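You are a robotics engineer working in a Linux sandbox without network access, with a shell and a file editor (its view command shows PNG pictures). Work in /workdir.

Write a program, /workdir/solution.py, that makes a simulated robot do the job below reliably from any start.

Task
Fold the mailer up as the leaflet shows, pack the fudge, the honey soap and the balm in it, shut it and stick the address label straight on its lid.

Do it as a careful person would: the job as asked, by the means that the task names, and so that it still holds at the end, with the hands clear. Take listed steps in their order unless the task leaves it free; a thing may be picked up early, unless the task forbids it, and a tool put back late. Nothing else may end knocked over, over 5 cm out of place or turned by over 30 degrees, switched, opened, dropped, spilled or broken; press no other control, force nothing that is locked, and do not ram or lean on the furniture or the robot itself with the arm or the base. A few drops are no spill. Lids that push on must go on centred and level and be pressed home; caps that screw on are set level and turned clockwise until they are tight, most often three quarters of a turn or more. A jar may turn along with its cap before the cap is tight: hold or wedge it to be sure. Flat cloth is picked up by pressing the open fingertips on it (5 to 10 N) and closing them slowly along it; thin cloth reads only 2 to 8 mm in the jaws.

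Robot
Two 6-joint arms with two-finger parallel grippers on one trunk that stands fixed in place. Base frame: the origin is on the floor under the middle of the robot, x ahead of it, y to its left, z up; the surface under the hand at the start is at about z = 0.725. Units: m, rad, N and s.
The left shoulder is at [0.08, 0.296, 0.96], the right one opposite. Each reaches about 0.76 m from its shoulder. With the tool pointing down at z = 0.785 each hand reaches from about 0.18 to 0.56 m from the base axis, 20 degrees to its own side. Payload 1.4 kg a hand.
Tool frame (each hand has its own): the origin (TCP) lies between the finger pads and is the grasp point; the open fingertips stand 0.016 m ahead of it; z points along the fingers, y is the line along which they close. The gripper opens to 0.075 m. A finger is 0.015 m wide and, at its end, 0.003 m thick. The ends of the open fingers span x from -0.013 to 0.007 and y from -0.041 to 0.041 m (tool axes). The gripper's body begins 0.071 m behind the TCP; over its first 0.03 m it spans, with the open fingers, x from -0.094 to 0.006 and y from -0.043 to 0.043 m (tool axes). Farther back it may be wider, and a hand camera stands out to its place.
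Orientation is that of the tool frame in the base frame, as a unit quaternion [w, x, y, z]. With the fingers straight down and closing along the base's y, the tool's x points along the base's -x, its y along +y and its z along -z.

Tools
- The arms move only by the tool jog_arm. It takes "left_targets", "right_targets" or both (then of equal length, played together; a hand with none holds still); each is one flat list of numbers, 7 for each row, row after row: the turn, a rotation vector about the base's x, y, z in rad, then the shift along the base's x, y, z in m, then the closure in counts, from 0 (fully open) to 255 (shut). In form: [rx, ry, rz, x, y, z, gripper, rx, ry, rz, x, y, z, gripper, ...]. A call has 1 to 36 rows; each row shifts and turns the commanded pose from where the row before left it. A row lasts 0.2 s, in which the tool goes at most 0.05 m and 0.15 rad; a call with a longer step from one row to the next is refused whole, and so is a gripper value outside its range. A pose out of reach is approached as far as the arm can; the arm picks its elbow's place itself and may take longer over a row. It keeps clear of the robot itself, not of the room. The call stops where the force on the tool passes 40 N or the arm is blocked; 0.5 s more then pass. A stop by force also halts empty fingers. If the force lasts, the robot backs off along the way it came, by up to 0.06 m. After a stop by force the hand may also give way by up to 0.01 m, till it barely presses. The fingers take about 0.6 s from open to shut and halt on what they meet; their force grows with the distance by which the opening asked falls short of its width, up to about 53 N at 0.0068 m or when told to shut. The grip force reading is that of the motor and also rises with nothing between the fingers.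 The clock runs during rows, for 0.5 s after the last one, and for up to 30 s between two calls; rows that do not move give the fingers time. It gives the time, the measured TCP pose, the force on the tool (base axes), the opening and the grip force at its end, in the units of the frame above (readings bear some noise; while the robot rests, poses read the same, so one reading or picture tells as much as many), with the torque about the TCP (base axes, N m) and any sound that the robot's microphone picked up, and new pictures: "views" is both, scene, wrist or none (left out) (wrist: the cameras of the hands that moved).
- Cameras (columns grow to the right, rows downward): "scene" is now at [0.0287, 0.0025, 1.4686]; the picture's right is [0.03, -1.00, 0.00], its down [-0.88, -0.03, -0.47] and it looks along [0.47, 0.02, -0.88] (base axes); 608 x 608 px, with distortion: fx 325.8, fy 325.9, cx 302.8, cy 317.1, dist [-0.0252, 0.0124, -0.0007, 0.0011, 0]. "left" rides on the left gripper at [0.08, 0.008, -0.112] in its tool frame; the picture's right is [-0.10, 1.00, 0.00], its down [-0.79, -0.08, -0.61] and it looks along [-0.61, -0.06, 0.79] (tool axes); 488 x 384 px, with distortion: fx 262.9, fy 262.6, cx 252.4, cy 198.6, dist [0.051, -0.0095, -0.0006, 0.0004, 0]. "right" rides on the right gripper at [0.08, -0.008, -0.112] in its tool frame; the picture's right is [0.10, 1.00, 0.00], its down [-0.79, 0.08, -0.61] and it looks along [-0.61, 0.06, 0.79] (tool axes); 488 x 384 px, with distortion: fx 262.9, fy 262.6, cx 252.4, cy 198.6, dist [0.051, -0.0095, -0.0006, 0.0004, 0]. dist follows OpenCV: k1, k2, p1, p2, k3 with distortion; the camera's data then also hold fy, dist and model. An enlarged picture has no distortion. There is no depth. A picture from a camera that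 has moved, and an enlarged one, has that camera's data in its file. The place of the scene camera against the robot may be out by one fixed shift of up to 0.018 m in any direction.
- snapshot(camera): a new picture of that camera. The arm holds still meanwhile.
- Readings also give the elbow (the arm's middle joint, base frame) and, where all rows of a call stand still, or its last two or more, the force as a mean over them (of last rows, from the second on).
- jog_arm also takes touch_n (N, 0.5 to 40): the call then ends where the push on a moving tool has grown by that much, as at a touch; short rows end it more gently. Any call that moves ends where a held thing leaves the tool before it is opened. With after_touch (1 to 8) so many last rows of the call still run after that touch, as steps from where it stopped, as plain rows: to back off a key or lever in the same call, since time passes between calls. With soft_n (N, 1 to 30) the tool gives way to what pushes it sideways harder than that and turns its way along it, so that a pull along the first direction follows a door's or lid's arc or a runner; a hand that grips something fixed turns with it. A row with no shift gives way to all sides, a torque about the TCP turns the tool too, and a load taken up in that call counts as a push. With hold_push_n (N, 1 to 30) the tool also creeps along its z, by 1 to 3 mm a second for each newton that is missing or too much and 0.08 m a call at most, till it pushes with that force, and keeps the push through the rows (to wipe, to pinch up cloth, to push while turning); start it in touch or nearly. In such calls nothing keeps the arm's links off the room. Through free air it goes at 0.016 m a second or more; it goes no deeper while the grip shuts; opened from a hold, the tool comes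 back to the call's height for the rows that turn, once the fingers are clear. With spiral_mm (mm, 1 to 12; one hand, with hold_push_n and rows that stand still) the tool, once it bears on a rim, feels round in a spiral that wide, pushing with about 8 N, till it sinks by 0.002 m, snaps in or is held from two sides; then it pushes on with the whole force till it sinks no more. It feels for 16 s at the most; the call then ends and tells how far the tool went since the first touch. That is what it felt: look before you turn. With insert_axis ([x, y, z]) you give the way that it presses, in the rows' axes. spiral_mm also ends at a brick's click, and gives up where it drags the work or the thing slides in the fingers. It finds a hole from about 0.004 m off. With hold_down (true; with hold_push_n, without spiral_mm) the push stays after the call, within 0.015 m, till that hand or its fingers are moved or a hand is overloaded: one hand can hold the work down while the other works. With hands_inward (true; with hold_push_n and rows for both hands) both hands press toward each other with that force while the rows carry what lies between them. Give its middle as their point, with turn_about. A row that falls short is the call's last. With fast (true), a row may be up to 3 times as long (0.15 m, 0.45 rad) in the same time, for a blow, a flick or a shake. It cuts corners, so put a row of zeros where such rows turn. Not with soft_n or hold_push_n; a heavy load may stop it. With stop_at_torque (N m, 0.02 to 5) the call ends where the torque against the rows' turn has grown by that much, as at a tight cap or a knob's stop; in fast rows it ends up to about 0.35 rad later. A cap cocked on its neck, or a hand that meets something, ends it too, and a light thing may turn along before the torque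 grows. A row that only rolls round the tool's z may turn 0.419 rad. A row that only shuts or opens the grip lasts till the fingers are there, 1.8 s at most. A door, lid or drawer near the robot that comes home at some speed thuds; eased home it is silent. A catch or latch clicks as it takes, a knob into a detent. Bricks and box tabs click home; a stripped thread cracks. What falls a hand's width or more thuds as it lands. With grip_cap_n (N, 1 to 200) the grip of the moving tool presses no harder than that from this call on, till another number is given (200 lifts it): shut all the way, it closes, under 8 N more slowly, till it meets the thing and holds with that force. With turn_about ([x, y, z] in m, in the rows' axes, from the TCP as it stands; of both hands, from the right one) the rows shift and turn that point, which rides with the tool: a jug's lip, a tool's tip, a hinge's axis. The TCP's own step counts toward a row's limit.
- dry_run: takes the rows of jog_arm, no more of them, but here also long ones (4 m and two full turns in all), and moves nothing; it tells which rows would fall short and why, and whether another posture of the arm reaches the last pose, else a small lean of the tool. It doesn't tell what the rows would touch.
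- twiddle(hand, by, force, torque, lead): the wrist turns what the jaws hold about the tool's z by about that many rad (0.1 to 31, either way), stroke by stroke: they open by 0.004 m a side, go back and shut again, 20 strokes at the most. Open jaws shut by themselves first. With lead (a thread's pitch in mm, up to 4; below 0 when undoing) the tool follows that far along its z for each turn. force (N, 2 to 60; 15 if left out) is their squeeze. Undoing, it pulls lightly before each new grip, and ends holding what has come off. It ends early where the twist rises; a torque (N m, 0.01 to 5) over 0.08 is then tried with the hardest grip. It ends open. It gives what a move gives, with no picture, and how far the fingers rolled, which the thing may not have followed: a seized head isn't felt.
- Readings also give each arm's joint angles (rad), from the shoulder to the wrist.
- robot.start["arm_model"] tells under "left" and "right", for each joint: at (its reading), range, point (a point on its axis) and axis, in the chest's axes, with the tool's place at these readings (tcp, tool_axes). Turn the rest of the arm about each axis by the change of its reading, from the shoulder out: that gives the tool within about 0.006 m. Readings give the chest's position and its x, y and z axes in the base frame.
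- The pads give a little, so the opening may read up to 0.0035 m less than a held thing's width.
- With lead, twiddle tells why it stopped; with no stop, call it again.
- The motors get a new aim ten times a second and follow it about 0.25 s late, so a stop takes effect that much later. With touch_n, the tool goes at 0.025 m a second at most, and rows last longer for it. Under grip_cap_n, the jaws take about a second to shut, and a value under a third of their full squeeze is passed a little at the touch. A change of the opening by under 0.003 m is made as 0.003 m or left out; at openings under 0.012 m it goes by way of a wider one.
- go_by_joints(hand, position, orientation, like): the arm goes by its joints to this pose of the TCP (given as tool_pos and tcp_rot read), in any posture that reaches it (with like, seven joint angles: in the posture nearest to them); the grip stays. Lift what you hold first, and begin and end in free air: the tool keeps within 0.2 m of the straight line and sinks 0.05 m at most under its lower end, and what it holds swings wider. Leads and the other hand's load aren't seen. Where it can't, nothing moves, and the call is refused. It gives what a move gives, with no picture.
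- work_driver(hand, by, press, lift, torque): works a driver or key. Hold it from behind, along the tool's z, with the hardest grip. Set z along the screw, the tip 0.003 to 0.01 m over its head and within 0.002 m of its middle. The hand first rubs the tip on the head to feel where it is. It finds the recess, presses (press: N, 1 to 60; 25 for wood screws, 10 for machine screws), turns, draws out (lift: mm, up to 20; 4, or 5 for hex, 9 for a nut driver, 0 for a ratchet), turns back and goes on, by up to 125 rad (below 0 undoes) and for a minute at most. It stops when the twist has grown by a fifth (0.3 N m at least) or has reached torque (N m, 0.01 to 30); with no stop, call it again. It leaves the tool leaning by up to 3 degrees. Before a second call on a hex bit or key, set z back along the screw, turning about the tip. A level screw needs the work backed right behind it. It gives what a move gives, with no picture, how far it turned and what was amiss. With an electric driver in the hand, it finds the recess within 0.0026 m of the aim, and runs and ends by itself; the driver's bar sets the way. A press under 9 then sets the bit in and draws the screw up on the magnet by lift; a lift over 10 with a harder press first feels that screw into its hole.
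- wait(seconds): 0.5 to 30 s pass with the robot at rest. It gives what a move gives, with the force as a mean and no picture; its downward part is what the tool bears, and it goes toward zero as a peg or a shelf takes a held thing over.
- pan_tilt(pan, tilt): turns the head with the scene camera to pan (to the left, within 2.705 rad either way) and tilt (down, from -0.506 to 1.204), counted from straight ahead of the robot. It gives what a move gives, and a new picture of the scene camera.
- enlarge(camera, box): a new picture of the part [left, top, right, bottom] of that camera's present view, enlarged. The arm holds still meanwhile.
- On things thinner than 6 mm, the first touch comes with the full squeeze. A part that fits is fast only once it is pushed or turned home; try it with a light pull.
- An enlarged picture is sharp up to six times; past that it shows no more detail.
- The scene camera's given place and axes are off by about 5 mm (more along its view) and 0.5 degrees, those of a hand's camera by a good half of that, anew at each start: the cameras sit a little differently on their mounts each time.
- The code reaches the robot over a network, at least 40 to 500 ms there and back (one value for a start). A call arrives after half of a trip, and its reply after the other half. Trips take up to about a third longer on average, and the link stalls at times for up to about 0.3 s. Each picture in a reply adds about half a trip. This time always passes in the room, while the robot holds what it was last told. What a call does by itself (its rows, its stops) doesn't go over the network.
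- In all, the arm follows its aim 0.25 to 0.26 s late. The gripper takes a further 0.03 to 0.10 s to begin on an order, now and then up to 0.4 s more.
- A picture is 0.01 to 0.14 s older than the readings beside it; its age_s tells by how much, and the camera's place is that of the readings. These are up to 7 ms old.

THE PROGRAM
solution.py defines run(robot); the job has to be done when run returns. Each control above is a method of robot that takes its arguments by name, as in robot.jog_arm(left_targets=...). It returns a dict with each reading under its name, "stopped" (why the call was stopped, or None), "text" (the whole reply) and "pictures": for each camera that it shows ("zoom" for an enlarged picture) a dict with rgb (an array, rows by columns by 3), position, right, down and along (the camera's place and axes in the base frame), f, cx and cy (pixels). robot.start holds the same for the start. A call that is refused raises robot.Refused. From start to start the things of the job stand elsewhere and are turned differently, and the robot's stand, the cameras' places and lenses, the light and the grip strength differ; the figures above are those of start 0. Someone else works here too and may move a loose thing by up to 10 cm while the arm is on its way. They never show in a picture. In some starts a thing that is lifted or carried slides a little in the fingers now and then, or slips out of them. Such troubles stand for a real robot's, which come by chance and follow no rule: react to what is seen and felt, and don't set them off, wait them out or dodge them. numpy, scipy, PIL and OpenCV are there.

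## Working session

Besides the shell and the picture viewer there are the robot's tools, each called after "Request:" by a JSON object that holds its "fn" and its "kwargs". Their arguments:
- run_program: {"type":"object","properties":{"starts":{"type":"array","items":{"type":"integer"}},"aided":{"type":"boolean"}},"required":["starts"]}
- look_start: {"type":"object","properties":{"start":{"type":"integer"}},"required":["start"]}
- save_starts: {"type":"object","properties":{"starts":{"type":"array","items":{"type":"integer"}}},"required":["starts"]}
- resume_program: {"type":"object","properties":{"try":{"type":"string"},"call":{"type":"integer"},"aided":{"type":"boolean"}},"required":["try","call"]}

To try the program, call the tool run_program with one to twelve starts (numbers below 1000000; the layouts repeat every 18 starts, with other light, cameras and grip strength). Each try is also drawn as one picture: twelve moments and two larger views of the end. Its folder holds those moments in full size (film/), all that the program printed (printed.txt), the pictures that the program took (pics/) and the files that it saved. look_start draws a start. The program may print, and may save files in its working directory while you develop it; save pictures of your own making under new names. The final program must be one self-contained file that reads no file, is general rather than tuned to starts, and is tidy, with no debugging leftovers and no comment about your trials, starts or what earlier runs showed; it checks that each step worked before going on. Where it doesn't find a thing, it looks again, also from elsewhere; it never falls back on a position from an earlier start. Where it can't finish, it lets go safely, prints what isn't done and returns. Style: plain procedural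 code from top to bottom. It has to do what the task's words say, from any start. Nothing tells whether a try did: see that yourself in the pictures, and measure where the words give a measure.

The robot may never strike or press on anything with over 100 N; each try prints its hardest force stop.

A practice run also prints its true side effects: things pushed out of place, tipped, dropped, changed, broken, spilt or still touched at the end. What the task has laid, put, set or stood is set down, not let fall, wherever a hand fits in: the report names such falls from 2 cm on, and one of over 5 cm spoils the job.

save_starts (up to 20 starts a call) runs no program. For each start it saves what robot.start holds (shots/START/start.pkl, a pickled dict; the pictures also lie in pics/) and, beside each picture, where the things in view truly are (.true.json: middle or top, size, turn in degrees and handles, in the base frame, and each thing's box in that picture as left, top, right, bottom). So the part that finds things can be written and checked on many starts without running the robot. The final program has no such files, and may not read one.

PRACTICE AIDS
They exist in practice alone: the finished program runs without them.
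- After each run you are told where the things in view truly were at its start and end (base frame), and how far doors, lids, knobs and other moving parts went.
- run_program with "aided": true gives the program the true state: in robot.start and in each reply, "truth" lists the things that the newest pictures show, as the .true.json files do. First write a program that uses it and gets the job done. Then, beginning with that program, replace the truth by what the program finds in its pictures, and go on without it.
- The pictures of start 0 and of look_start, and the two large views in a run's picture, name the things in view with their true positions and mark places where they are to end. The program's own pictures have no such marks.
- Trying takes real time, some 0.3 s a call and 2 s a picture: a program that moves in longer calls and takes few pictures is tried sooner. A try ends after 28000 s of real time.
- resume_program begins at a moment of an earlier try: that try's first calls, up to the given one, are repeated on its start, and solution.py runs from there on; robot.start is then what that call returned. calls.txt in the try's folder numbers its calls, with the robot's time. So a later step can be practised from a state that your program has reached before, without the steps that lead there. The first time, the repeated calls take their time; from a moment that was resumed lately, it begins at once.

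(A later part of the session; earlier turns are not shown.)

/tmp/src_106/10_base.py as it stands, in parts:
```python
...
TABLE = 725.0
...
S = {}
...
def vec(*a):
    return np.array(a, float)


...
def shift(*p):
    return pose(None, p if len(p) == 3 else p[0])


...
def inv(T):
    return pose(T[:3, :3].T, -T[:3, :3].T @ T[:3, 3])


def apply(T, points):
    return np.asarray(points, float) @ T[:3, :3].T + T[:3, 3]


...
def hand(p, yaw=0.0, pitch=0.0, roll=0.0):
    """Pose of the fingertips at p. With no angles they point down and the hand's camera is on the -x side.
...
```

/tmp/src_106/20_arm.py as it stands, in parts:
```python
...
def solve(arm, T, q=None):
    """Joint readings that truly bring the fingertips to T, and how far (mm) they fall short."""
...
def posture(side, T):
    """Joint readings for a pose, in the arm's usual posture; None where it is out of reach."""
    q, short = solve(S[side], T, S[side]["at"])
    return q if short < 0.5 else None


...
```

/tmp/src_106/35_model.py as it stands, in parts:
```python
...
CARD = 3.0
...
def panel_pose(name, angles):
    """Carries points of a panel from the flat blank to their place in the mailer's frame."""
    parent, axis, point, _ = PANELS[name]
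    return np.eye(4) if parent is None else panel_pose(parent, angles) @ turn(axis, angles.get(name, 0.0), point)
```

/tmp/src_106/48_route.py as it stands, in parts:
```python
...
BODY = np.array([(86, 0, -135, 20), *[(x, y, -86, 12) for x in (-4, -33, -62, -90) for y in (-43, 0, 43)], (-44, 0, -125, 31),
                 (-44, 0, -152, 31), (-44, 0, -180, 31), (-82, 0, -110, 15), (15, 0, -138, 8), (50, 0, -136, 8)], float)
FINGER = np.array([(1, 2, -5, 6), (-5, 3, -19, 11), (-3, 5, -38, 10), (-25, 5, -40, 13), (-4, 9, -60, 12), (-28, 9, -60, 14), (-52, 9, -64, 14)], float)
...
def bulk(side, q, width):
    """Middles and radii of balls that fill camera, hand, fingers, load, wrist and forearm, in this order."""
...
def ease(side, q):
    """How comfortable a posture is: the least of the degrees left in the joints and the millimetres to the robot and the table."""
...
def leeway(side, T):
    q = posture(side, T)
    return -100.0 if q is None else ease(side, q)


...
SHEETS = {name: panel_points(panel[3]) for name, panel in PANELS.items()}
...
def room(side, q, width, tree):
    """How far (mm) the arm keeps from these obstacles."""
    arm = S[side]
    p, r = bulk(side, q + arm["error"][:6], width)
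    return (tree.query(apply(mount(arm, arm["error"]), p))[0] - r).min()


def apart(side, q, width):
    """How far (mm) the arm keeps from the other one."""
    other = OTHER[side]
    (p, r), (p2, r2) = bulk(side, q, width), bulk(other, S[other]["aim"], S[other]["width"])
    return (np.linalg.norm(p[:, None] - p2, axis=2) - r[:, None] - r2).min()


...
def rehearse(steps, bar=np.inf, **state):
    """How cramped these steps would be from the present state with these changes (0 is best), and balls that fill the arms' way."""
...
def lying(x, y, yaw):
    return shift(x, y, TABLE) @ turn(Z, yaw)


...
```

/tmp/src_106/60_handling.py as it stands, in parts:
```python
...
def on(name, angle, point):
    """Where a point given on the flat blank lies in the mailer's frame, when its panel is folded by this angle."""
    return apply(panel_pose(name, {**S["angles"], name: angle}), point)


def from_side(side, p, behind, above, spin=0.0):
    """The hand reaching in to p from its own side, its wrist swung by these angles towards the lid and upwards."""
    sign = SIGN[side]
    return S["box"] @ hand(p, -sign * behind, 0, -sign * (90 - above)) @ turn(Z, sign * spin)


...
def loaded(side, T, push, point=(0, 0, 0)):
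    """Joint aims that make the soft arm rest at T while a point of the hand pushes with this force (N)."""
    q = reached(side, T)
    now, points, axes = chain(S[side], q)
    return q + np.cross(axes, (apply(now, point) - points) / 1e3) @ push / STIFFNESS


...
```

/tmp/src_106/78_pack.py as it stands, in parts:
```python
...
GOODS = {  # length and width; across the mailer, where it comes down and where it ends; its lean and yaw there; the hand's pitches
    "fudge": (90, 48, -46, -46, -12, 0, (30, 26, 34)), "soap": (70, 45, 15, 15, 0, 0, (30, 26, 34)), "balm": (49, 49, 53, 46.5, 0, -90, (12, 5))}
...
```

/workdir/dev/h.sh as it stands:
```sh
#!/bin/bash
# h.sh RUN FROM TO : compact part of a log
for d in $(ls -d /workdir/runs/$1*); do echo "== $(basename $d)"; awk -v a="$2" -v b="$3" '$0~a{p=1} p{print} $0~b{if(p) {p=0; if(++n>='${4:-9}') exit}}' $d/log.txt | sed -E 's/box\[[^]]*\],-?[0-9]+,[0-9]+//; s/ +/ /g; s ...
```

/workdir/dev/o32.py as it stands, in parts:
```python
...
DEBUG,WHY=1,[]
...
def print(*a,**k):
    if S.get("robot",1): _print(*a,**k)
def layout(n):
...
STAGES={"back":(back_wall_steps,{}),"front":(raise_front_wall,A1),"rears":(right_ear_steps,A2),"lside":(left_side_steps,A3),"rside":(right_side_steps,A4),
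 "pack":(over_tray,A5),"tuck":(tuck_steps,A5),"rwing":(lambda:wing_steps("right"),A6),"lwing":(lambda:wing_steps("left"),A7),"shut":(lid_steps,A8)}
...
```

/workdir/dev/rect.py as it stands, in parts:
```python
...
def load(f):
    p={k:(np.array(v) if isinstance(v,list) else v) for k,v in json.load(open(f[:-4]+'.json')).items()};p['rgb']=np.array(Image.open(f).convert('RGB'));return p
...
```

```bash
cd /workdir && cat > dev/o40.py <<'E'
exec(open('/workdir/dev/o32.py').read().split('if __name__=="__main__":\n    layout')[0])
layout(0)
res=[]
for yaw,pitch,roll in itertools.product((45,60,75,90,105,120),(10,17,25,32,40,48),(-25,-17,-10,0)):
    out=[]
    for place in ((315,-14,3),(300,0,3),(330,-30,3)):
        B=lying(*place); T=B@hand((-32,-5,CARD),yaw,pitch,roll); q=posture("right",T)
        if q is None: out.append((-99,0,0)); continue
        p,r=bulk("right",q,0.); p=apply(inv(B),p)
        # least lid angle at which lid+tuck clears everything, at several wall angles; which part is touched
        hit=[]
        for b in (125,140,153):
            for l in range(0,-70,-2):
                pts=np.vstack([apply(panel_pose(n,{"back":b,"lid":l}),SHEETS[n]) for n in("lid","tuck","right wing")])
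                d=cKDTree(pts).query(p)[0]-r
                if d.min()>0: break
            hit.append((l,int(d.argmin()),round(d[-8:].min())))
        out.append((round(ease("right",q)),hit))
    if min(o[0] for o in out)>0: print(yaw,pitch,roll,[o[0] for o in out],out[0][1])
print(len(BODY),len(FINGER))
E
python dev/o40.py
```

```text
45 48 0 [6, 6, 6] [(-26, 10, 46), (-50, 10, 57), (-66, 10, 57)]
60 10 -10 [16, 1, 31] [(-52, 10, 49), (-68, 10, 43), (-68, 7, 2)]
60 10 0 [37, 22, 52] [(-68, 10, 54), (-68, 7, 15), (-68, 33, -27)]
60 17 0 [31, 16, 46] [(-60, 10, 51), (-68, 10, 28), (-68, 33, -15)]
60 25 0 [25, 10, 40] [(-52, 10, 48), (-68, 10, 42), (-68, 4, -1)]
60 32 0 [21, 7, 36] [(-42, 10, 35), (-66, 10, 48), (-68, 7, 11)]
60 40 0 [24, 11, 28] [(-38, 10, 38), (-58, 10, 40), (-68, 7, 24)]
60 48 -10 [5, 5, 5] [(-20, 10, 34), (-44, 10, 45), (-62, 10, 51)]
60 48 0 [6, 6, 6] [(-32, 10, 36), (-54, 10, 41), (-68, 10, 37)]
75 10 -17 [25, 10, 40] [(-30, 10, 26), (-54, 10, 37), (-68, 10, 32)]
75 10 -10 [41, 26, 56] [(-38, 10, 23), (-64, 10, 40), (-68, 7, 9)]
75 10 0 [63, 49, 62] [(-56, 10, 32), (-68, 10, 17), (-68, 33, -24)]
75 17 -17 [23, 8, 38] [(-26, 10, 19), (-52, 10, 37), (-68, 10, 38)]
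75 17 -10 [38, 23, 49] [(-36, 10, 24), (-60, 10, 37), (-68, 10, 15)]
75 17 0 [55, 46, 54] [(-50, 10, 26), (-68, 10, 24), (-68, 33, -19)]
75 25 -17 [20, 5, 35] [(-24, 10, 20), (-48, 10, 32), (-66, 10, 39)]
75 25 -10 [35, 20, 41] [(-32, 10, 20), (-54, 10, 27), (-68, 10, 22)]
75 25 0 [46, 43, 46] [(-46, 10, 22), (-68, 10, 31), (-68, 33, -11)]
75 32 -17 [20, 6, 31] [(-20, 10, 14), (-46, 10, 33), (-64, 10, 39)]
75 32 -10 [34, 20, 34] [(-30, 10, 20), (-52, 10, 27), (-68, 10, 28)]
75 32 0 [39, 39, 40] [(-40, 10, 14), (-64, 10, 27), (-68, 4, -6)]
75 40 -25 [14, 3, 18] [(-12, 10, 25), (-34, 10, 31), (-56, 10, 48)]
75 40 -17 [24, 13, 24] [(-20, 10, 23), (-44, 10, 35), (-62, 10, 41)]
75 40 -10 [27, 25, 27] [(-26, 10, 18), (-50, 10, 29), (-68, 10, 35)]
75 40 0 [28, 28, 28] [(-38, 10, 15), (-60, 10, 22), (-68, 7, 1)]
75 48 -17 [2, 2, 2] [(-18, 10, 27), (-40, 10, 32), (-60, 10, 43)]
75 48 -10 [5, 5, 5] [(-24, 10, 20), (-48, 10, 31), (-66, 10, 37)]
75 48 0 [6, 6, 6] [(-36, 10, 16), (-58, 10, 22), (-68, 7, 8)]
90 10 -25 [30, 16, 44] [(-10, 33, 1), (-30, 10, 0), (-52, 10, 17)]
90 10 -17 [40, 25, 49] [(-20, 33, 3), (-40, 10, 2), (-60, 7, 13)]
90 10 -10 [49, 34, 54] [(-28, 33, 2), (-50, 7, 7), (-68, 1, 13)]
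90 10 0 [63, 48, 62] [(-42, 33, 2), (-66, 1, 15), (-68, 33, -22)]
90 17 -25 [32, 17, 38] [(-12, 33, 5), (-32, 10, 5), (-52, 10, 17)]
90 17 -17 [41, 26, 43] [(-20, 33, 1), (-40, 10, 1), (-60, 10, 13)]
90 17 -10 [48, 35, 47] [(-28, 33, 0), (-50, 10, 6), (-68, 1, 13)]
90 17 0 [56, 49, 56] [(-42, 33, 2), (-66, 1, 15), (-68, 33, -22)]
90 25 -25 [32, 17, 32] [(-12, 33, 4), (-34, 10, 11), (-54, 10, 23)]
90 25 -17 [37, 26, 36] [(-20, 33, 0), (-42, 10, 7), (-60, 10, 13)]
90 25 -10 [41, 36, 41] [(-30, 33, 5), (-50, 1, 5), (-68, 1, 12)]
90 25 0 [49, 49, 49] [(-42, 33, 1), (-68, 1, 20), (-68, 33, -23)]
90 32 -25 [28, 18, 26] [(-12, 10, 5), (-34, 10, 11), (-54, 10, 23)]
90 32 -17 [31, 27, 31] [(-20, 33, 1), (-44, 10, 13), (-62, 10, 19)]
90 32 -10 [36, 36, 36] [(-30, 33, 6), (-50, 10, 5), (-68, 1, 12)]
90 32 0 [44, 43, 44] [(-42, 33, 0), (-68, 1, 19), (-68, 33, -24)]
90 40 -25 [18, 16, 18] [(-10, 10, 1), (-34, 10, 13), (-54, 10, 24)]
90 40 -17 [24, 24, 24] [(-20, 33, 3), (-42, 10, 8), (-62, 10, 19)]
90 40 -10 [27, 27, 27] [(-28, 33, 1), (-50, 1, 6), (-68, 1, 12)]
90 40 0 [28, 28, 28] [(-44, 1, 4), (-68, 1, 16), (-68, 33, -23)]
90 48 -17 [2, 2, 2] [(-18, 10, 1), (-42, 10, 11), (-62, 10, 21)]
90 48 -10 [5, 5, 5] [(-28, 33, 3), (-50, 4, 7), (-68, 1, 13)]
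90 48 0 [6, 6, 6] [(-46, 1, 7), (-68, 1, 13), (-68, 33, -20)]
105 10 -17 [24, 9, 39] [(-20, 33, 3), (-40, 1, 3), (-60, 1, 15)]
105 10 -10 [33, 18, 48] [(-28, 33, 4), (-52, 1, 14), (-68, 1, 14)]
105 10 0 [47, 32, 60] [(-42, 1, 5), (-68, 1, 23), (-68, 33, -18)]
105 17 -25 [17, 2, 32] [(-14, 33, 5), (-34, 1, 6), (-50, 1, 6)]
105 17 -17 [27, 12, 41] [(-22, 33, 1), (-42, 1, 1), (-64, 1, 20)]
105 17 -10 [36, 21, 47] [(-30, 33, 1), (-56, 1, 18), (-68, 1, 8)]
105 17 0 [51, 36, 57] [(-44, 1, 3), (-68, 1, 16), (-68, 33, -26)]
105 25 -25 [21, 6, 30] [(-16, 33, 4), (-36, 33, 4), (-54, 1, 10)]
105 25 -17 [31, 16, 36] [(-26, 33, 6), (-46, 1, 6), (-68, 1, 24)]
105 25 -10 [41, 26, 43] [(-34, 33, 4), (-58, 1, 16), (-68, 1, 0)]
105 25 0 [53, 40, 54] [(-48, 1, 5), (-68, 1, 8), (-68, 33, -33)]
105 32 -25 [25, 10, 26] [(-18, 33, 5), (-38, 1, 5), (-58, 1, 16)]
105 32 -17 [33, 20, 33] [(-26, 33, 1), (-48, 1, 6), (-68, 1, 17)]
105 32 -10 [39, 30, 40] [(-36, 33, 2), (-58, 1, 9), (-68, 33, -7)]
105 32 0 [49, 45, 49] [(-64, 1, 32), (-68, 1, 0), (-68, 33, -36)]
105 40 -25 [18, 14, 18] [(-18, 33, 1), (-38, 33, 0), (-60, 1, 16)]
105 40 -17 [24, 24, 24] [(-30, 33, 4), (-52, 1, 9), (-68, 1, 10)]
105 40 -10 [27, 27, 27] [(-40, 1, 4), (-68, 1, 24), (-68, 33, -15)]
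105 40 0 [28, 28, 28] [(-68, 1, 28), (-68, 33, -10), (-68, 33, -27)]
105 48 -17 [2, 2, 2] [(-30, 33, 3), (-56, 1, 15), (-68, 1, 7)]
105 48 -10 [5, 5, 5] [(-42, 1, 2), (-68, 1, 16), (-68, 33, -16)]
105 48 0 [6, 6, 6] [(-68, 1, 15), (-68, 33, -21), (-68, 33, -20)]
120 10 -10 [21, 6, 36] [(-36, 0, 23), (-60, 0, 35), (-68, 0, 13)]
120 10 0 [34, 19, 45] [(-54, 0, 35), (-68, 0, 25), (-68, 33, -16)]
120 17 -17 [19, 4, 34] [(-28, 0, 10), (-56, 0, 33), (-68, 0, 22)]
120 17 -10 [28, 13, 43] [(-44, 0, 30), (-68, 0, 42), (-68, 0, 0)]
120 17 0 [41, 26, 42] [(-66, 0, 47), (-68, 0, 12), (-68, 33, -29)]
120 25 -25 [16, 1, 30] [(-22, 33, 5), (-42, 1, 5), (-64, 0, 21)]
120 25 -17 [26, 11, 38] [(-30, 0, 2), (-66, 0, 44), (-68, 0, 7)]
120 25 -10 [36, 21, 43] [(-60, 0, 49), (-68, 0, 28), (-68, 33, -15)]
120 25 0 [42, 35, 38] [(-68, 0, 36), (-68, 0, -3), (-68, 33, -34)]
120 32 -25 [23, 8, 29] [(-24, 33, 1), (-46, 1, 6), (-66, 1, 16)]
120 32 -17 [33, 18, 37] [(-36, 1, 5), (-60, 1, 16), (-68, 33, -5)]
120 32 -10 [43, 28, 41] [(-44, 1, 1), (-68, 0, 14), (-68, 33, -27)]
120 32 0 [39, 42, 34] [(-68, 0, 23), (-68, 33, -17), (-68, 33, -21)]
120 40 -25 [18, 16, 18] [(-30, 33, 3), (-52, 1, 8), (-68, 1, 8)]
120 40 -17 [24, 24, 24] [(-42, 1, 3), (-68, 1, 18), (-68, 33, -19)]
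120 40 -10 [27, 27, 27] [(-62, 1, 23), (-68, 1, -3), (-68, 33, -32)]
120 40 0 [28, 28, 28] [(-68, 1, 5), (-68, 33, -30), (-68, 15, -19)]
120 48 -17 [2, 2, 2] [(-48, 1, 4), (-68, 1, 7), (-68, 33, -18)]
120 48 -10 [5, 5, 5] [(-68, 1, 15), (-68, 33, -17), (-68, 33, -20)]
120 48 0 [6, 6, 6] [(-68, 33, -15), (-68, 33, -27), (-68, 14, -11)]
19 7
```

```bash
cd /workdir && grep -hE "^(left|right) [0-9]+ \[" runs/10[06]_start*/log.txt | sed -E 's/ +/ /g' | cut -c1-120 | awk 'NR<=44'; dev/h.sh 106_start10 'MARK second' 'MARK front' 1 220 | grep -E "SHORT|stop|place|FAILED" | head
```

```text
left 10 [2.2 2.3 2.1 2.1 2. 2.3 1.2 3. 3.2 2. ] [ 0.2 1.1 -0.3 3.5 -1.1 -2.1 0.5 -1.1 -0. ] [35.7 1.5 -2.6] [ 3.8 -3.3 -
right 10 [1.8 2. 1.9 1.8 0.7 2.3 1.4 1.9 2.6 2.1] [-0.6 0.3 0.5 0.6 -1.4 0.8 -0.5 -0.7 -0.1] [24.9 -2.6 -0.6] [-0.3 1. -
left 15 [2.4 2.6 2.6 2.1 1.6 2.4 1.1 2.9 3.6 1.8 1.5 0.8 1.5 2.9 2.2] [ 0.2 1. -0.3 3.6 -1. -2.1 0.4 -1.1 -0. ] [35.9 1.
right 15 [1.7 2.4 2.1 1.4 0.4 2.6 1.4 1.8 2.6 2.5 1.4 1.5 1.5 1.5 0.9] [-0.6 0.3 0.5 0.7 -1.3 0.7 -0.5 -0.7 -0.1] [25. -
left 10 [1.8 2.5 2.1 1.5 2. 1.5 1.9 2. 3.6 2.4] [-0.9 0.3 0.2 1.7 0.5 -0.7 0.5 -0.6 0.1] [ 7.4 -16. -0.6] [-0.3 -1. -1.3
right 10 [0.7 1.7 1.9 1.2 1. 1.6 1.7 2.1 2.3 2.7] [ 0.9 -0.4 0.9 -4.3 -1. -2.3 -0.7 -0.5 0.1] [ -3.8 -16.2 2.1] [0.9 0.9
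left 10 [1.7 1.3 2.2 2. 1.5 1.5 1.6 3.1 2.4 2.3] [-1.6 0.1 0.5 -2. -2. 1.9 0.8 -0.6 0.1] [-16.3 -7.3 1.4] [2.1 2. 0.9]
right 10 [2.8 2.4 2.3 1.2 1.5 1.7 1.5 1.4 2.7 1.7] [ 0.5 0.7 -0.3 -0.9 -1.8 0.3 -0.5 -0.8 0.1] [ -2.4 -12.2 -1.5] [ 0.3 
left 15 [1.6 1.4 2.6 1.8 2.7 2. 1.8 2.5 2.7 2.2 1.6 0.8 1.7 2. 0.9] [-1.5 0.4 0.2 -1.8 -2. 2.1 0.7 -0.7 0.1] [-15.5 -6.2
right 15 [2.7 3. 2.3 1.3 0.8 2.1 1.6 1.4 3. 2. 1.4 1.8 2. 2.3 2.2] [ 0.6 0.6 -0.3 -0.8 -1.8 0.4 -0.5 -0.9 0.1] [ -1.8 -1
left 10 [2.3 1.6 2. 0.8 1.5 1.9 1.3 2.3 3.9 1.3] [ 1.2 -0.3 -0.1 -0.1 0.4 1.8 0.5 0.2 -0.1] [17.4 18.3 -0.8] [0.6 0.8 3.
right 10 [1.2 1.9 2.4 1. 1.5 1.8 1.1 3.6 2.5 1.5] [-1.3 0.5 0.4 0.8 -1.8 1.4 -0.6 -0.7 -0.1] [11.8 12.1 -0.2] [ 0.8 0.5 
left 15 [2.5 1.8 2.6 1.2 1.3 2.1 1.6 2.7 3.6 1.4 1.3 1.7 2. 1.4 1.3] [ 1.2 -0.2 -0.1 -0. 0.6 1.8 0.3 0.1 -0.1] [17.7 18.
right 15 [1.3 1.8 2.7 1.1 1.5 2.2 1.3 3.4 2.6 1.5 1.4 1.3 1.4 0.8 0.9] [-1.3 0.5 0.3 0.9 -1.8 1.3 -0.6 -0.7 -0.1] [11.7 
left 10 [2.3 2.4 1.8 1. 1.6 1.7 1.8 1.6 2.8 2. ] [-0.4 0.9 -0.3 -0.3 -1.8 2. 0.7 -1.1 0. ] [19.2 6.6 -0.5] [ 0.2 0.1 -0.
right 10 [1.5 1.8 2.7 1.4 1.6 0.9 1.8 2.1 2.6 1.9] [ 0.2 0.4 0.2 -1.4 0.9 -0.8 -0.5 -0.9 0. ] [16.1 2.4 0.1] [0.7 3.2 4.
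left 10 [1.4 1.8 2.3 0.8 1.7 0.6 1.5 3.5 3.3 3.3] [-0.6 -0. 0.2 2.3 1.5 -0.7 0.6 -0.4 0.1] [ 10. -11.3 -2.8] [0.8 0.2 2.
right 10 [2.3 1.5 3. 1.1 1.8 0.6 1.1 2.3 2.4 1.9] [ 1.3 0.7 0.7 1.1 -0.4 1.3 -0.4 -1.1 0.1] [ 21.5 -12.9 -0.8] [0.2 0.7 
left 10 [-0.2 -0.2 0.5 3.3 -1.9 -0.9 0.5 -0.2 0. ] [23.7 -2.7 -2.3] [ 2.3 2.9 -2.2]
right 9 [ 0.1 0.9 -0.4 -5.7 -0.4 -1. -0.8 -1.1 0. ] [-16. -9.7 2.1] [ 0.2 -3.1 1.9]
left 8 [-0.9 0.3 0.7 1.3 -1.1 -0.3 0.5 -0.9 0.1] [15.5 0.7 -0.7] [2.9 0.3 0.5]
right 12 [ 1. 0.1 0.4 -1.8 1.1 2.7 -0.2 -0.5 0.1] [10.4 -3.9 -1.7] [2.9 0. 0.4]
left 10 [-0.4 0.9 -0.2 -0.4 -1.8 2. 0.7 -1.1 0. ] [19.3 6.6 0.3] [ 0.1 -0.2 -0.6]
right 10 [ 0.2 0.4 0.3 -1.4 0.9 -0.8 -0.4 -1. 0. ] [16.6 2.6 -0.6] [0.8 3.5 3.7]
left 11 [-0.1 0.5 0.7 -0.6 0.5 -0.4 0.3 -0.9 0. ] [11.4 -0.5 -1.3] [-2.2 2.2 0.7]
right 10 [ 0.6 0.3 -0. -4.2 0.7 1.7 -0.2 -0.6 0.1] [-4.8 -3.1 0.1] [ 1.1 -1.1 2.9]
left 16 [-0.2 0.3 0.5 -0.3 0.5 -0.5 0.3 -0.8 0. ] [11. -0.5 -1.5] [-2.1 1.9 1.7]
right 15 [ 0.8 0.2 0.3 -4.3 0.6 1.9 -0.2 -0.7 0.1] [-2.5 -3.3 1. ] [ 0.8 -1.7 3.5]
left 10 [-1.8 0.1 0.2 4. 0.5 0.7 0.5 -0.2 0.2] [14.3 -0.9 -2.5] [ 3.1 -0.3 3.5]
right 10 [ 0.8 -0.2 0.2 5.3 -1.4 -0.7 -0. -0.1 0.1] [34.8 -1.7 -1.6] [ 0.9 -1.2 7.8]
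left 15 [-1.6 0.2 0.1 4.2 0.6 0.7 0.4 -0.4 0.1] [14.9 -0.8 -3.7] [ 3.3 -0.1 3.1]
right 15 [ 1. -0. -0. 5.5 -1.4 -0.5 0.1 -0.1 0.1] [36.2 -2.4 -2.2] [ 0.7 -1.2 7.5]
left 12 [ 1.1 0.3 0.6 0.7 0. -2.6 0.1 -0.9 -0.1] [15.7 18.9 -3.2] [ 1.7 0.4 -9.7]
right 8 [-2.1 0.7 0.1 1.6 -2.6 3.9 -0.9 -0.7 -0.2] [ 1.7 15. -1.4] [0.3 1.8 9.5]
left 17 [ 1.1 0.3 0.3 1.1 0. -2.6 0.1 -0.9 -0.1] [15.3 19.1 -4.2] [ 1.7 0.3 -9.3]
right 13 [-1.8 0.5 0.3 1.8 -2.7 4.1 -0.8 -0.9 -0.2] [ 4.1 14.2 -2.3] [ 0.1 1.6 10.9]
 place [402.9 -67.2 -8. ] 7.5 staying 9.2 84 [(4, ['travel', 'go', 'move', 'mime'], 6, 1), (0, ['raise_front_wall', 'lead', 'move', 'mime'], 15, 13)]
 [SHORT] 254 right row 2 (row 2: the arm would meet the other arm; short by 0.009 m and 0.035 rad)
 [SHORT] 255 right row 1 (row 1: the arm would meet the other arm; short by 0.009 m and 0.035 rad)
 [SHORT] 256 right row 1 (row 1: the arm would meet the other arm; short by 0.012 m and 0.052 rad)
 [SHORT] 257 right row 1 (row 1: the arm would meet the other arm; short by 0.012 m and 0.052 rad)
 [SHORT] 258 right row 1 (row 1: the arm would meet the other arm; short by 0.013 m and 0.052 rad)
 [SHORT] 259 right row 1 (row 1: the arm would meet the other arm; short by 0.013 m and 0.052 rad)
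 [stop] 262 stopped in row 1 (left hand): the force on the tool passed its limit at 40 N (the readings are from after the stop); the commanded pose is now the mea
FAILED front stopped in row 1 (left hand): the force on the tool passed its limit at 40 N (the readings are from after the stop); the commanded pose is now the measured one
 place [394.9 -67.2 -4. ] 7.5 staying 42.4 89 [(4, ['travel', 'go', 'move', 'mime'], 6, 1), (0, ['raise_front_wall', 'lead', 'move', 'mime'], 15, 14), (0, ['raise_front_wall', 'lead', 'move', 'mime'], 15, 14)]
```

```bash
cd /workdir && dev/h.sh 106_start9 'MARK ready' 'MARK back' 1 200 | grep -vE "^ look|^T " | tail -42 | cut -c1-200 | grep -E "SHORT|stop|place|FAILED|note|SEEN"; grep -E "found|aside" runs/106_start9/log.txt; grep -E "SHORT" runs/106_start9/log.txt | cut -c1-220 | head -12
```

```text
 [SHORT] 180 right row 2 (row 2: the arm would meet the robot's body; short by 0.011 m and 0.0 rad)
 [note] 180 hardest press of base, trunk or arm so far: 39 N
 [note] 181 hardest press of base, trunk or arm so far: 39 N
 [note] 183 hardest press of base, trunk or arm so far: 39 N
 place [292.7 50.6 3. ] 67.0 staying 66.4 72 [(34, ['raise_back_wall', 'go', 'move', 'mime'], 6, -8), (28, ['raise_back_wall', 'go', 'move', 'mime'], 6, -7), (1, ['bear_down', 'go', 'move', 'mime'], 6
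 [note] 189 hardest press of base, trunk or arm so far: 39 N
 [note] 190 hardest press of base, trunk or arm so far: 39 N
 [SHORT] 191 right row 5 (row 5: the arm would meet the robot's body; short by 0.007 m and 0.017 rad)
 [note] 191 hardest press of base, trunk or arm so far: 39 N
 [note] 192 hardest press of base, trunk or arm so far: 39 N
 [note] 193 hardest press of base, trunk or arm so far: 39 N
 [note] 194 hardest press of base, trunk or arm so far: 39 N
 [note] 195 hardest press of base, trunk or arm so far: 39 N
 [note] 196 hardest press of base, trunk or arm so far: 39 N
 [note] 197 hardest press of base, trunk or arm so far: 39 N
 [note] 198 hardest press of base, trunk or arm so far: 39 N
 [note] 199 hardest press of base, trunk or arm so far: 39 N
 [note] 200 hardest press of base, trunk or arm so far: 39 N
 [note] 201 hardest press of base, trunk or arm so far: 39 N
 [note] 202 hardest press of base, trunk or arm so far: 39 N
 [note] 203 hardest press of base, trunk or arm so far: 39 N
 [note] 204 the right forearm leant on something, up to 7 N
 [note] 204 hardest press of base, trunk or arm so far: 39 N
 [SHORT] 205 right row 1 (row 1: the arm would meet the robot's body; short by 0.004 m and 0.017 rad)
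 [note] 205 hardest press of base, trunk or arm so far: 39 N
 [note] 206 hardest press of base, trunk or arm so far: 39 N
 [note] 207 hardest press of base, trunk or arm so far: 39 N
 [note] 208 hardest press of base, trunk or arm so far: 39 N
 [note] 209 hardest press of base, trunk or arm so far: 39 N
 SEEN [289.7 53. ] 1.9 lw=38 b=83 l=-23
   found fudge [493.2 302.1] 36 0.93
   found soap [405.4 481.3] 122 0.61
   found balm [307.  456.6] 0 0.82
   found label [ 387.2 -175.9] -35 0.89
   aside fudge (540, 420) 0
   found fudge [564.  448.4] -1 0.93
   aside fudge (570, 510) 0
   [SHORT] 159 right row 4 (row 4: the arm would meet the robot's body; short by 0.007 m and 0.017 rad)
   [SHORT] 166 left  row 3 (row 3: joint 5 at its end (1 is at the shoulder); short by 0.01 m and 0.07 rad)
   [SHORT] 180 right row 2 (row 2: the arm would meet the robot's body; short by 0.011 m and 0.0 rad)
   [SHORT] 191 right row 5 (row 5: the arm would meet the robot's body; short by 0.007 m and 0.017 rad)
   [SHORT] 205 right row 1 (row 1: the arm would meet the robot's body; short by 0.004 m and 0.017 rad)
   [SHORT] 531 left  row 1 (row 1: the arm can't take that pose from this posture; short by 0.0 m and 0.087 rad)
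```

```bash
cd /workdir && dev/h.sh 106_start9 'MARK ready' 'MARK back' 1 200 | grep -vE "^ look|hardest" | sed -n '12,30p' | cut -c1-220; cat > dev/o41.py <<'E'
exec(open('/workdir/dev/o32.py').read().split('if __name__=="__main__":\n    layout')[0])
n=int(sys.argv[1]); layout(n); steps,A=STAGES[sys.argv[2]]
S["things"]={k:v for k,v in S["things"].items() if k not in GOODS}
out=[]
for p in itertools.product(range(280,441,20),range(-60,181,20),(-30,-15,0,15,30)):
    c,sw=rehearse(steps,150,box=lying(*p),angles=A)
    if c<150: out.append((round(c),p,sorted(WHY,reverse=True)[:3]))
for o in sorted(out)[:14]: print(o[0],o[1],[(w[0],w[1][:2],w[2],w[3]) for w in o[2]])
E
python dev/o41.py 9 back | cut -c1-230
```

```text
 around L [183.7 105.3 28.6] aim[184. 105.7 25.9] F[0.2 -0.2 2.5] w22.2 R [-12.7 -533.5 258.5] aim[-13.7 -535.7 255. ] F[1.2 -0.5 -0.6] w0.0 T 155 Lw=44
 [SHORT] 159 right row 4 (row 4: the arm would meet the robot's body; short by 0.007 m and 0.017 rad)
 pinched L [190.4 110.1 27. ] aim[190.9 111.1 25.9] F[-0.1 0.6 -0.1] w2.2 T 161 Lw=46
 (15, 0, np.float64(45.97025574328841)) L [178.7 108.3 54.9] aim[174.1 106.6 57. ] F[4.8 0.9 -3.7] w2.2 R [-32.6 -4.6 1.1] aim[-32.5 -3.9 -1.9] F[-4.4 -2.9 21.8] w0.0 T 162 B=10 Lw=48 L=6
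 (35, 0, 35) L [155.3 113.4 88.8] aim[144.8 108.5 92.1] F[5.8 -0.6 -3.4] w2.2 R [-32.9 -5.1 0.9] aim[-32.5 -3.9 -1.9] F[-4.6 -4.3 23.3] w0.0 T 163 B=29 Lw=37 L=7
 (55, -5, 25) L [128.1 116.1 109.2] aim[112.7 109.3 114.6] F[6.1 -0.1 -3.1] w2.2 R [-32.9 -5.1 0.9] aim[-32.5 -3.9 -1.9] F[-5.9 -4.1 23.6] w0.0 T 164 B=50 Lw=27 L=1
 (72, -15, 15) L [108.6 118. 117.9] aim[88.4 110.4 126.9] F[2.2 5.3 0.7] w2.2 R [-32.4 -4.3 1.4] aim[-32.5 -3.9 -1.9] F[-5.2 -3.6 23.6] w0.0 T 165 B=65 Lw=18 L=-5
 [SHORT] 166 left row 3 (row 3: joint 5 at its end (1 is at the shoulder); short by 0.01 m and 0.07 rad)
 (88, -27, 5) L [104.3 115.2 117. ] aim[104.3 115.2 117. ] F[3.8 7.2 2.5] w2.2 R [-32.4 -4.3 1.4] aim[-32.5 -3.9 -1.9] F[-4.9 -4.1 22.9] w0.0 T 166 B=67 Lw=12 L=-3
 SEEN [290.1 53.1] 1.4 lw=35 b=29 l=1
T 171 B=30 Lw=35
 [stop] 172 stopped in row 7 (left hand): the arm was blocked (forearm on something outside); the commanded pose is now the measured one
 [note] 172 the left forearm leant on something, up to 41 N
FAILED back stopped in row 7 (left hand): the arm was blocked (forearm on something outside); the commanded pose is now the measured one
T 173 B=30 Lw=35
 [note] 175 the left forearm leant on something, up to 7 N
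 [note] 176 the left forearm leant on something, up to 5 N
 [note] 177 the left forearm leant on something, up to 5 N
 [SHORT] 180 right row 2 (row 2: the arm would meet the robot's body; short by 0.011 m and 0.0 rad)
5 (280, 20, 0) [(4, ['lift_lid', 'lead'], 6, 1), (1, ['raise_back_wall', 'go'], 6, 4)]
7 (320, 100, 15) [(3, ['raise_back_wall', 'go'], 6, 1), (3, ['lift_lid', 'lead'], 6, 2), (1, ['lift_lid', 'go'], 6, 4)]
19 (340, 100, 15) [(14, ['raise_back_wall', 'go'], 6, -3), (4, ['lift_lid', 'lead'], 6, 1), (1, ['raise_back_wall', 'go'], 6, 4)]
32 (280, 0, 0) [(29, ['back_wall_steps', 'lift_lid'], 60, 18), (1, ['lift_lid', 'lead'], 6, 3), (0, ['back_wall_steps', 'raise_back_wall'], 60, 56)]
48 (280, 40, 0) [(42, ['raise_back_wall', 'go'], 6, -10), (3, ['lift_lid', 'lead'], 6, 1), (2, ['raise_back_wall', 'go'], 6, 2)]
60 (300, 20, 0) [(9, ['raise_back_wall', 'go'], 6, -1), (9, ['back_wall_steps', 'raise_back_wall'], 60, 37), (9, ['back_wall_steps', 'lift_lid'], 60, 37)]
```

```bash
cd /workdir && cat > dev/o42.py <<'E'
exec(open('/workdir/dev/o32.py').read().split('if __name__=="__main__":\n    layout')[0])
n,st_=pickle.load(open('/workdir/runs/106_start9/state_ready.pkl','rb')); S.update(st_); S["robot"]=None
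print({k:(np.round(v.min(0)),np.round(v.max(0))) for k,v in S["things"].items()})
S["box"]=lying(290,53,1.4); S["angles"]={"back":30.}
def grip(back, lid, wing): return S["box"] @ panel_pose("left wing", {"back": back, "lid": lid, "left wing": wing}) @ hand((184, 116, CARD / 2), 0, 0, -90)
def pusher(angle, r, v, behind, above): return from_side("left", on("back", angle, (56.5 + r, v, -5)), behind, above)
def terms(side,q):
    low, high = S[side]["range"].T
    p, r = bulk(side, q, 0.0)
    return np.round(np.degrees(q)), np.round(np.degrees(np.minimum(q - low, high - q)).min()), np.round((p[:, 2] - r)[-8:]-TABLE), np.round(p[-8]), np.round(p[-6]), round(ease(side,q))
print(np.round(np.degrees(S["left"]["range"].T)))
for T in (grip(0,0,44),grip(88,-27,5),grip(50,-5,15),grip(50,-5,15)@shift(0,0,-50),pusher(24,70,165,12,18),pusher(24,70,74,12,18),pusher(70,60,74,12,18),pusher(75,53,170,10,18)):
    print(*terms("left",solve(S["left"],T,S["left"]["at"])[0]))
for behind,above in itertools.product((12,0,-12,-24),(18,28,38)):
    print(behind,above,[round(leeway("left",pusher(24,70,v,behind,above))) for v in (165,140,74)])
E
python dev/o42.py | cut -c1-250
```

```text
(no output)
```

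```bash
cd /workdir && sed -i 's/S\["robot"\]=None/S["robot"]=1/' dev/o42.py && python dev/o42.py | cut -c1-250
```

```text
{'leaflet': (array([ 584., -185.,  725.]), array([664., 236., 999.])), 'soap': (array([368., 440., 725.]), array([443., 523., 743.])), 'balm': (array([282., 432., 725.]), array([332., 481., 743.])), 'feeder': (array([ 337., -281.,  725.]), array([ 50
[[-148.  -88.    2.  -88.    2. -118.]
 [ 173.  118.  175.   88.  178.  118.]]
[ 2. 55. 87. 32. 44.  9.] 42.0 [110. 148. 187. 219. 251. 282. 314. 346.] [455. 288. 874.] [493. 287. 951.] 39
[ -8.  37. 122.  34.   3. -72.] 1.0 [140. 172. 203. 244. 285. 326. 367. 408.] [321. 335. 904.] [380. 343. 967.] 1
[ -6.  37. 127. -19.  13.  -8.] 11.0 [103. 146. 189. 233. 277. 321. 364. 408.] [367. 333. 867.] [361. 331. 953.] 11
[-14.  38. 115.  30.  11. -48.] 9.0 [140. 176. 211. 250. 288. 326. 365. 403.] [349. 374. 904.] [397. 385. 975.] 9
[-10.  76.  68.  80.  26. -46.] 8.0 [ 73.  83.  93. 126. 159. 192. 225. 258.] [437. 368. 837.] [520. 383. 857.] -8
[  3.  68.  82.  49.  19. -19.] 17.0 [ 57.  84. 111. 148. 184. 221. 258. 294.] [431. 284. 821.] [498. 281. 875.] -7
[  3.  57.  99.  43.  19. -17.] 17.0 [ 88. 116. 144. 183. 223. 262. 302. 341.] [391. 283. 852.] [457. 279. 908.] 17
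[-12.  63.  90.  71.  27. -47.] 17.0 [100. 110. 120. 159. 198. 236. 275. 314.] [386. 373. 864.] [468. 390. 884.] 17
12 18 [-8, -7, -7]
12 28 [10, 10, 11]
12 38 [27, 27, 28]
0 18 [-7, -7, -5]
0 28 [10, 11, 12]
0 38 [28, 28, 29]
-12 18 [-6, -5, -4]
-12 28 [11, 12, 12]
-12 38 [28, 29, 29]
-24 18 [-5, -4, -4]
-24 28 [12, 12, 13]
-24 38 [29, 29, 30]
```

```bash
cd /workdir && dev/h.sh 106_start10 'MARK second' 'FAILED' 1 130 | tail -24 | head -14; cat > dev/o43.py <<'E'
exec(open('/workdir/dev/o32.py').read().split('if __name__=="__main__":\n    layout')[0])
n,st_=pickle.load(open('/workdir/runs/106_start10/state_second.pkl','rb')); S.update(st_); S["robot"]=1
def pushing(angle,v,pitch,top=48):
    lean = np.interp(angle, (20, 70, 150), (22, 30, top))
    face = np.radians(lean - 8)
    u, _, w = on("front", angle, (-103.5, 0, -3))
    if angle < 70: u, _, w = on("front", angle, (-118.7, 0, 0)) + 18 * vec(np.sin(face), 0, -np.cos(face)) - 4.5 * X
    return S["box"] @ hand((u, v, max(w,5)), 90, pitch, -lean)
for place in ((403,-67,-8),(380,10,0),(400,90,8)):
  S["box"]=lying(*place); print(place)
  for hv,hp,hr,pv,pp in ((-15,22,0,-25,10),(-15,34,0,-25,10),(-15,22,-8,-25,10),(-15,34,-8,-25,10),(-15,34,0,-25,22),(-5,34,0,-30,22),(-15,42,0,-25,10),(-15,42,0,-25,22)):
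    spot=S["box"] @ hand((10, hv, CARD), -90, hp, hr); q=posture("left",spot); S["left"]["aim"],S["left"]["width"]=q,0.
    ql=loaded("left",spot,-22*Z) if 0 else q
    qs=[posture("right",pushing(a,pv,pp)) for a in (30,55,72,88,102,115,137,152)]
    print(hv,hp,hr,pv,pp,"L",round(ease("left",q)),"apart",[round(apart("right",q,0.)) for q in qs],"R",min(round(ease("right",q)) for q in qs))
E
python dev/o43.py
```

```text
T 232 Rbe=-13
 under R [-106.7 -24.8 -0.5] aim[-108.1 -25.4 -0.9] F[-0.8 2. 5.3] w0.0 L [126.3 19.6 61.5] aim[126.4 20.2 59.1] F[-1.1 1.3 0.7] w
 look 0.0002 False
 held R [-109.9 -22.9 -0.8] aim[-111.5 -23.3 -0.9] F[-0.8 0.8 3.5] w0.0 L [5.4 -12.5 1.7] aim[-8.2 4.4 -15.5] F[-1.3 1.6 22.6] w0.
 SEEN [408.1 -66.2] -6.6 lw=27 b=70 l=-29 f=28
 30 R [-115.8 -24.1 9.8] aim[-112.4 -25.5 13.7] F[-0.2 2.1 -3.9] w0.0 T 251 B=68 F=19 Lbe=-10 Lo=1 L=-26 Rbe=-10 Ro=1
 42 R [-110.9 -24.3 21. ] aim[-99.6 -26.6 29. ] F[-2.2 2.1 -4.4] w0.0 T 252 B=68 F=29 Lbe=-10 Lo=1 L=-26 Rbe=-10 Ro=1
 55 R [-101.9 -25. 31.3] aim[-81.2 -27.9 43.3] F[-8.6 0.5 -1.3] w0.0 T 253 B=69 F=39 Lbe=-10 Lo=1 L=-26 Rbe=-10 Ro=1
 [SHORT] 254 right row 2 (row 2: the arm would meet the other arm; short by 0.009 m and 0.035 rad)
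 72 R [-80. -28.8 43. ] aim[-80. -28.8 43. ] F[-7.1 0.8 1.2] w0.0 T 254 B=70 F=58 Lbe=-10 Lo=1 L=-25 Rbe=-10
 [SHORT] 255 right row 1 (row 1: the arm would meet the other arm; short by 0.009 m and 0.035 rad)
 88 R [-75.1 -28.3 45.9] aim[-75.1 -28.3 45.9] F[-5.9 0. 1. ] w0.0 T 255 B=70 F=63 Lbe=-10 Lo=1 L=-25 Rbe=-10
 [SHORT] 256 right row 1 (row 1: the arm would meet the other arm; short by 0.012 m and 0.052 rad)
 102 R [-74.8 -28.5 46.1] aim[-74.8 -28.5 46.1] F[-4.7 0.4 1. ] w0.0 T 256 B=70 F=63 Lbe=-10 Lo=1 L=-25 Rbe=-10
(403, -67, -8)
-15 22 0 -25 10 L 57 apart [28, 10, -4, -10, -12, -10, -11, -10] R 30
-15 34 0 -25 10 L 48 apart [26, 5, -9, -15, -18, -18, -12, -19] R 30
-15 22 -8 -25 10 L 42 apart [40, 29, 15, 8, 4, 3, -6, -10] R 30
-15 34 -8 -25 10 L 46 apart [40, 25, 11, 4, -1, -4, -6, -8] R 30
-15 34 0 -25 22 L 48 apart [28, 14, 4, -2, -8, -12, -14, -20] R 25
-5 34 0 -30 22 L 48 apart [27, 15, 4, -2, -8, -14, -14, -9] R 24
-15 42 0 -25 10 L 27 apart [26, 12, 3, -2, -9, -14, -13, -17] R 30
-15 42 0 -25 22 L 27 apart [26, 14, 2, -4, -10, -17, -15, -12] R 25
(380, 10, 0)
-15 22 0 -25 10 L 71 apart [26, 7, -7, -14, -16, -14, -15, -14] R 25
-15 34 0 -25 10 L 47 apart [26, 6, -6, -12, -15, -16, -13, -17] R 25
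-15 22 -8 -25 10 L 59 apart [38, 27, 12, 5, 1, 0, -8, -14] R 25
-15 34 -8 -25 10 L 45 apart [38, 25, 12, 5, 0, -6, -10, -11] R 25
-15 34 0 -25 22 L 47 apart [27, 15, 5, 0, -6, -10, -17, -17] R 23
-5 34 0 -30 22 L 47 apart [25, 13, 3, -3, -8, -15, -19, -9] R 23
-15 42 0 -25 10 L 27 apart [25, 15, 5, -1, -6, -11, -17, -18] R 25
-15 42 0 -25 22 L 27 apart [24, 13, 2, -4, -10, -17, -16, -12] R 23
(400, 90, 8)
-15 22 0 -25 10 L 64 apart [27, 6, -9, -15, -17, -16, -16, -18] R 37
-15 34 0 -25 10 L 47 apart [26, 7, -5, -10, -13, -15, -18, -13] R 37
-15 22 -8 -25 10 L 63 apart [39, 26, 11, 4, 0, -2, -8, -16] R 37
-15 34 -8 -25 10 L 45 apart [38, 26, 13, 6, 1, -5, -11, -15] R 37
-15 34 0 -25 22 L 47 apart [27, 14, 5, 0, -5, -10, -17, -13] R 34
-5 34 0 -30 22 L 47 apart [26, 15, 5, 0, -6, -12, -19, -10] R 33
-15 42 0 -25 10 L 26 apart [27, 14, 5, 0, -4, -9, -16, -15] R 37
-15 42 0 -25 22 L 26 apart [26, 15, 4, -1, -7, -13, -16, -10] R 34
```

```bash
cd /workdir && cat > dev/o44.py <<'E'
exec(open('/workdir/dev/o43.py').read().split('for place in')[0])
def pushing(angle,v,pitch,yaw,mid,top):
    lean = np.interp(angle, (20, 70, 150), (22, mid, top))
    u, _, w = on("front", angle, (-103.5, 0, -3))
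    return S["box"] @ hand((u, v, max(w,5)), yaw, pitch, -lean)
res=[]
places=((403,-67,-8),(375,10,0),(400,90,8))
trees=[cKDTree(np.vstack([apply(lying(*p)@panel_pose(n,{"back":68,"lid":-27,"front":f,"left wing":30}),SHEETS[n]) for n in ("back","lid","tuck","left wing","front") for f in ((150,125) if n=="front" else (0,))])) for p in places]
P={}
for pp,py,mid,top in itertools.product((10,25),(90,),(30,42),(48,58)):
    P[pp,py,mid,top]=[]
    for place in places:
        S["box"]=lying(*place); qs=[posture("right",pushing(a,-25,pp,py,mid,top)) for a in (72,102,137,152)]
        P[pp,py,mid,top].append((qs,min(ease("right",q) for q in qs)))
for hu,hy,hp,hr in itertools.product((10,20),(-135,-120,-105,-90,-75,-60,-45),(0,12,22,34,45),(8,0,-8,-16,-24)):
    L=[]
    for place,tree in zip(places,trees):
        S["box"]=lying(*place); q=posture("left",S["box"] @ hand((hu, -15, CARD), hy, hp, hr))
        if q is None: break
        L.append((q,ease("left",q),room("left",q,0.,tree)))
    else:
        if min(l[1] for l in L)<12 or min(l[2] for l in L)<0: continue
        for key,ps in P.items():
            a=[]
            for (q,_,_),(qs,e) in zip(L,ps):
                S["left"]["aim"],S["left"]["width"]=q,0.
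                a.append(min(apart("right",x,0.) for x in qs))
            res.append((round(min(a)),(hu,hy,hp,hr),key,round(min(l[1] for l in L)),round(min(l[2] for l in L)),round(min(e for _,e in ps))))
for key in P:
    for r in sorted([r for r in res if r[2]==key],reverse=True)[:3]: print(r)
E
python dev/o44.py
```

```text
(2, (20, -60, 22, -16), (10, 90, 30, 48), 51, 4, 35)
(1, (20, -75, 12, -8), (10, 90, 30, 48), 30, 11, 35)
(0, (20, -60, 12, -8), (10, 90, 30, 48), 37, 4, 35)
(10, (20, -60, 22, -16), (10, 90, 30, 58), 51, 4, 18)
(8, (20, -90, 22, -8), (10, 90, 30, 58), 39, 6, 18)
(7, (20, -75, 12, -8), (10, 90, 30, 58), 30, 11, 18)
(2, (20, -60, 22, -16), (10, 90, 42, 48), 51, 4, 22)
(1, (20, -75, 12, -8), (10, 90, 42, 48), 30, 11, 22)
(0, (20, -45, 22, -16), (10, 90, 42, 48), 60, 3, 22)
(10, (20, -60, 22, -16), (10, 90, 42, 58), 51, 4, 18)
(8, (20, -90, 22, -8), (10, 90, 42, 58), 39, 6, 18)
(7, (20, -75, 12, -8), (10, 90, 42, 58), 30, 11, 18)
(0, (20, -60, 22, -16), (25, 90, 30, 48), 51, 4, 30)
(-1, (20, -60, 12, -8), (25, 90, 30, 48), 37, 4, 30)
(-1, (20, -75, 12, -8), (25, 90, 30, 48), 30, 11, 30)
(9, (20, -60, 22, -16), (25, 90, 30, 58), 51, 4, 15)
(8, (20, -45, 22, -16), (25, 90, 30, 58), 60, 3, 15)
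(8, (20, -75, 12, -8), (25, 90, 30, 58), 30, 11, 15)
(0, (20, -60, 22, -16), (25, 90, 42, 48), 51, 4, 19)
(-1, (20, -45, 12, -8), (25, 90, 42, 48), 43, 1, 19)
(-1, (20, -60, 12, -8), (25, 90, 42, 48), 37, 4, 19)
(9, (20, -60, 22, -16), (25, 90, 42, 58), 51, 4, 15)
(8, (20, -45, 22, -16), (25, 90, 42, 58), 60, 3, 15)
(8, (20, -75, 12, -8), (25, 90, 42, 58), 30, 11, 15)
```

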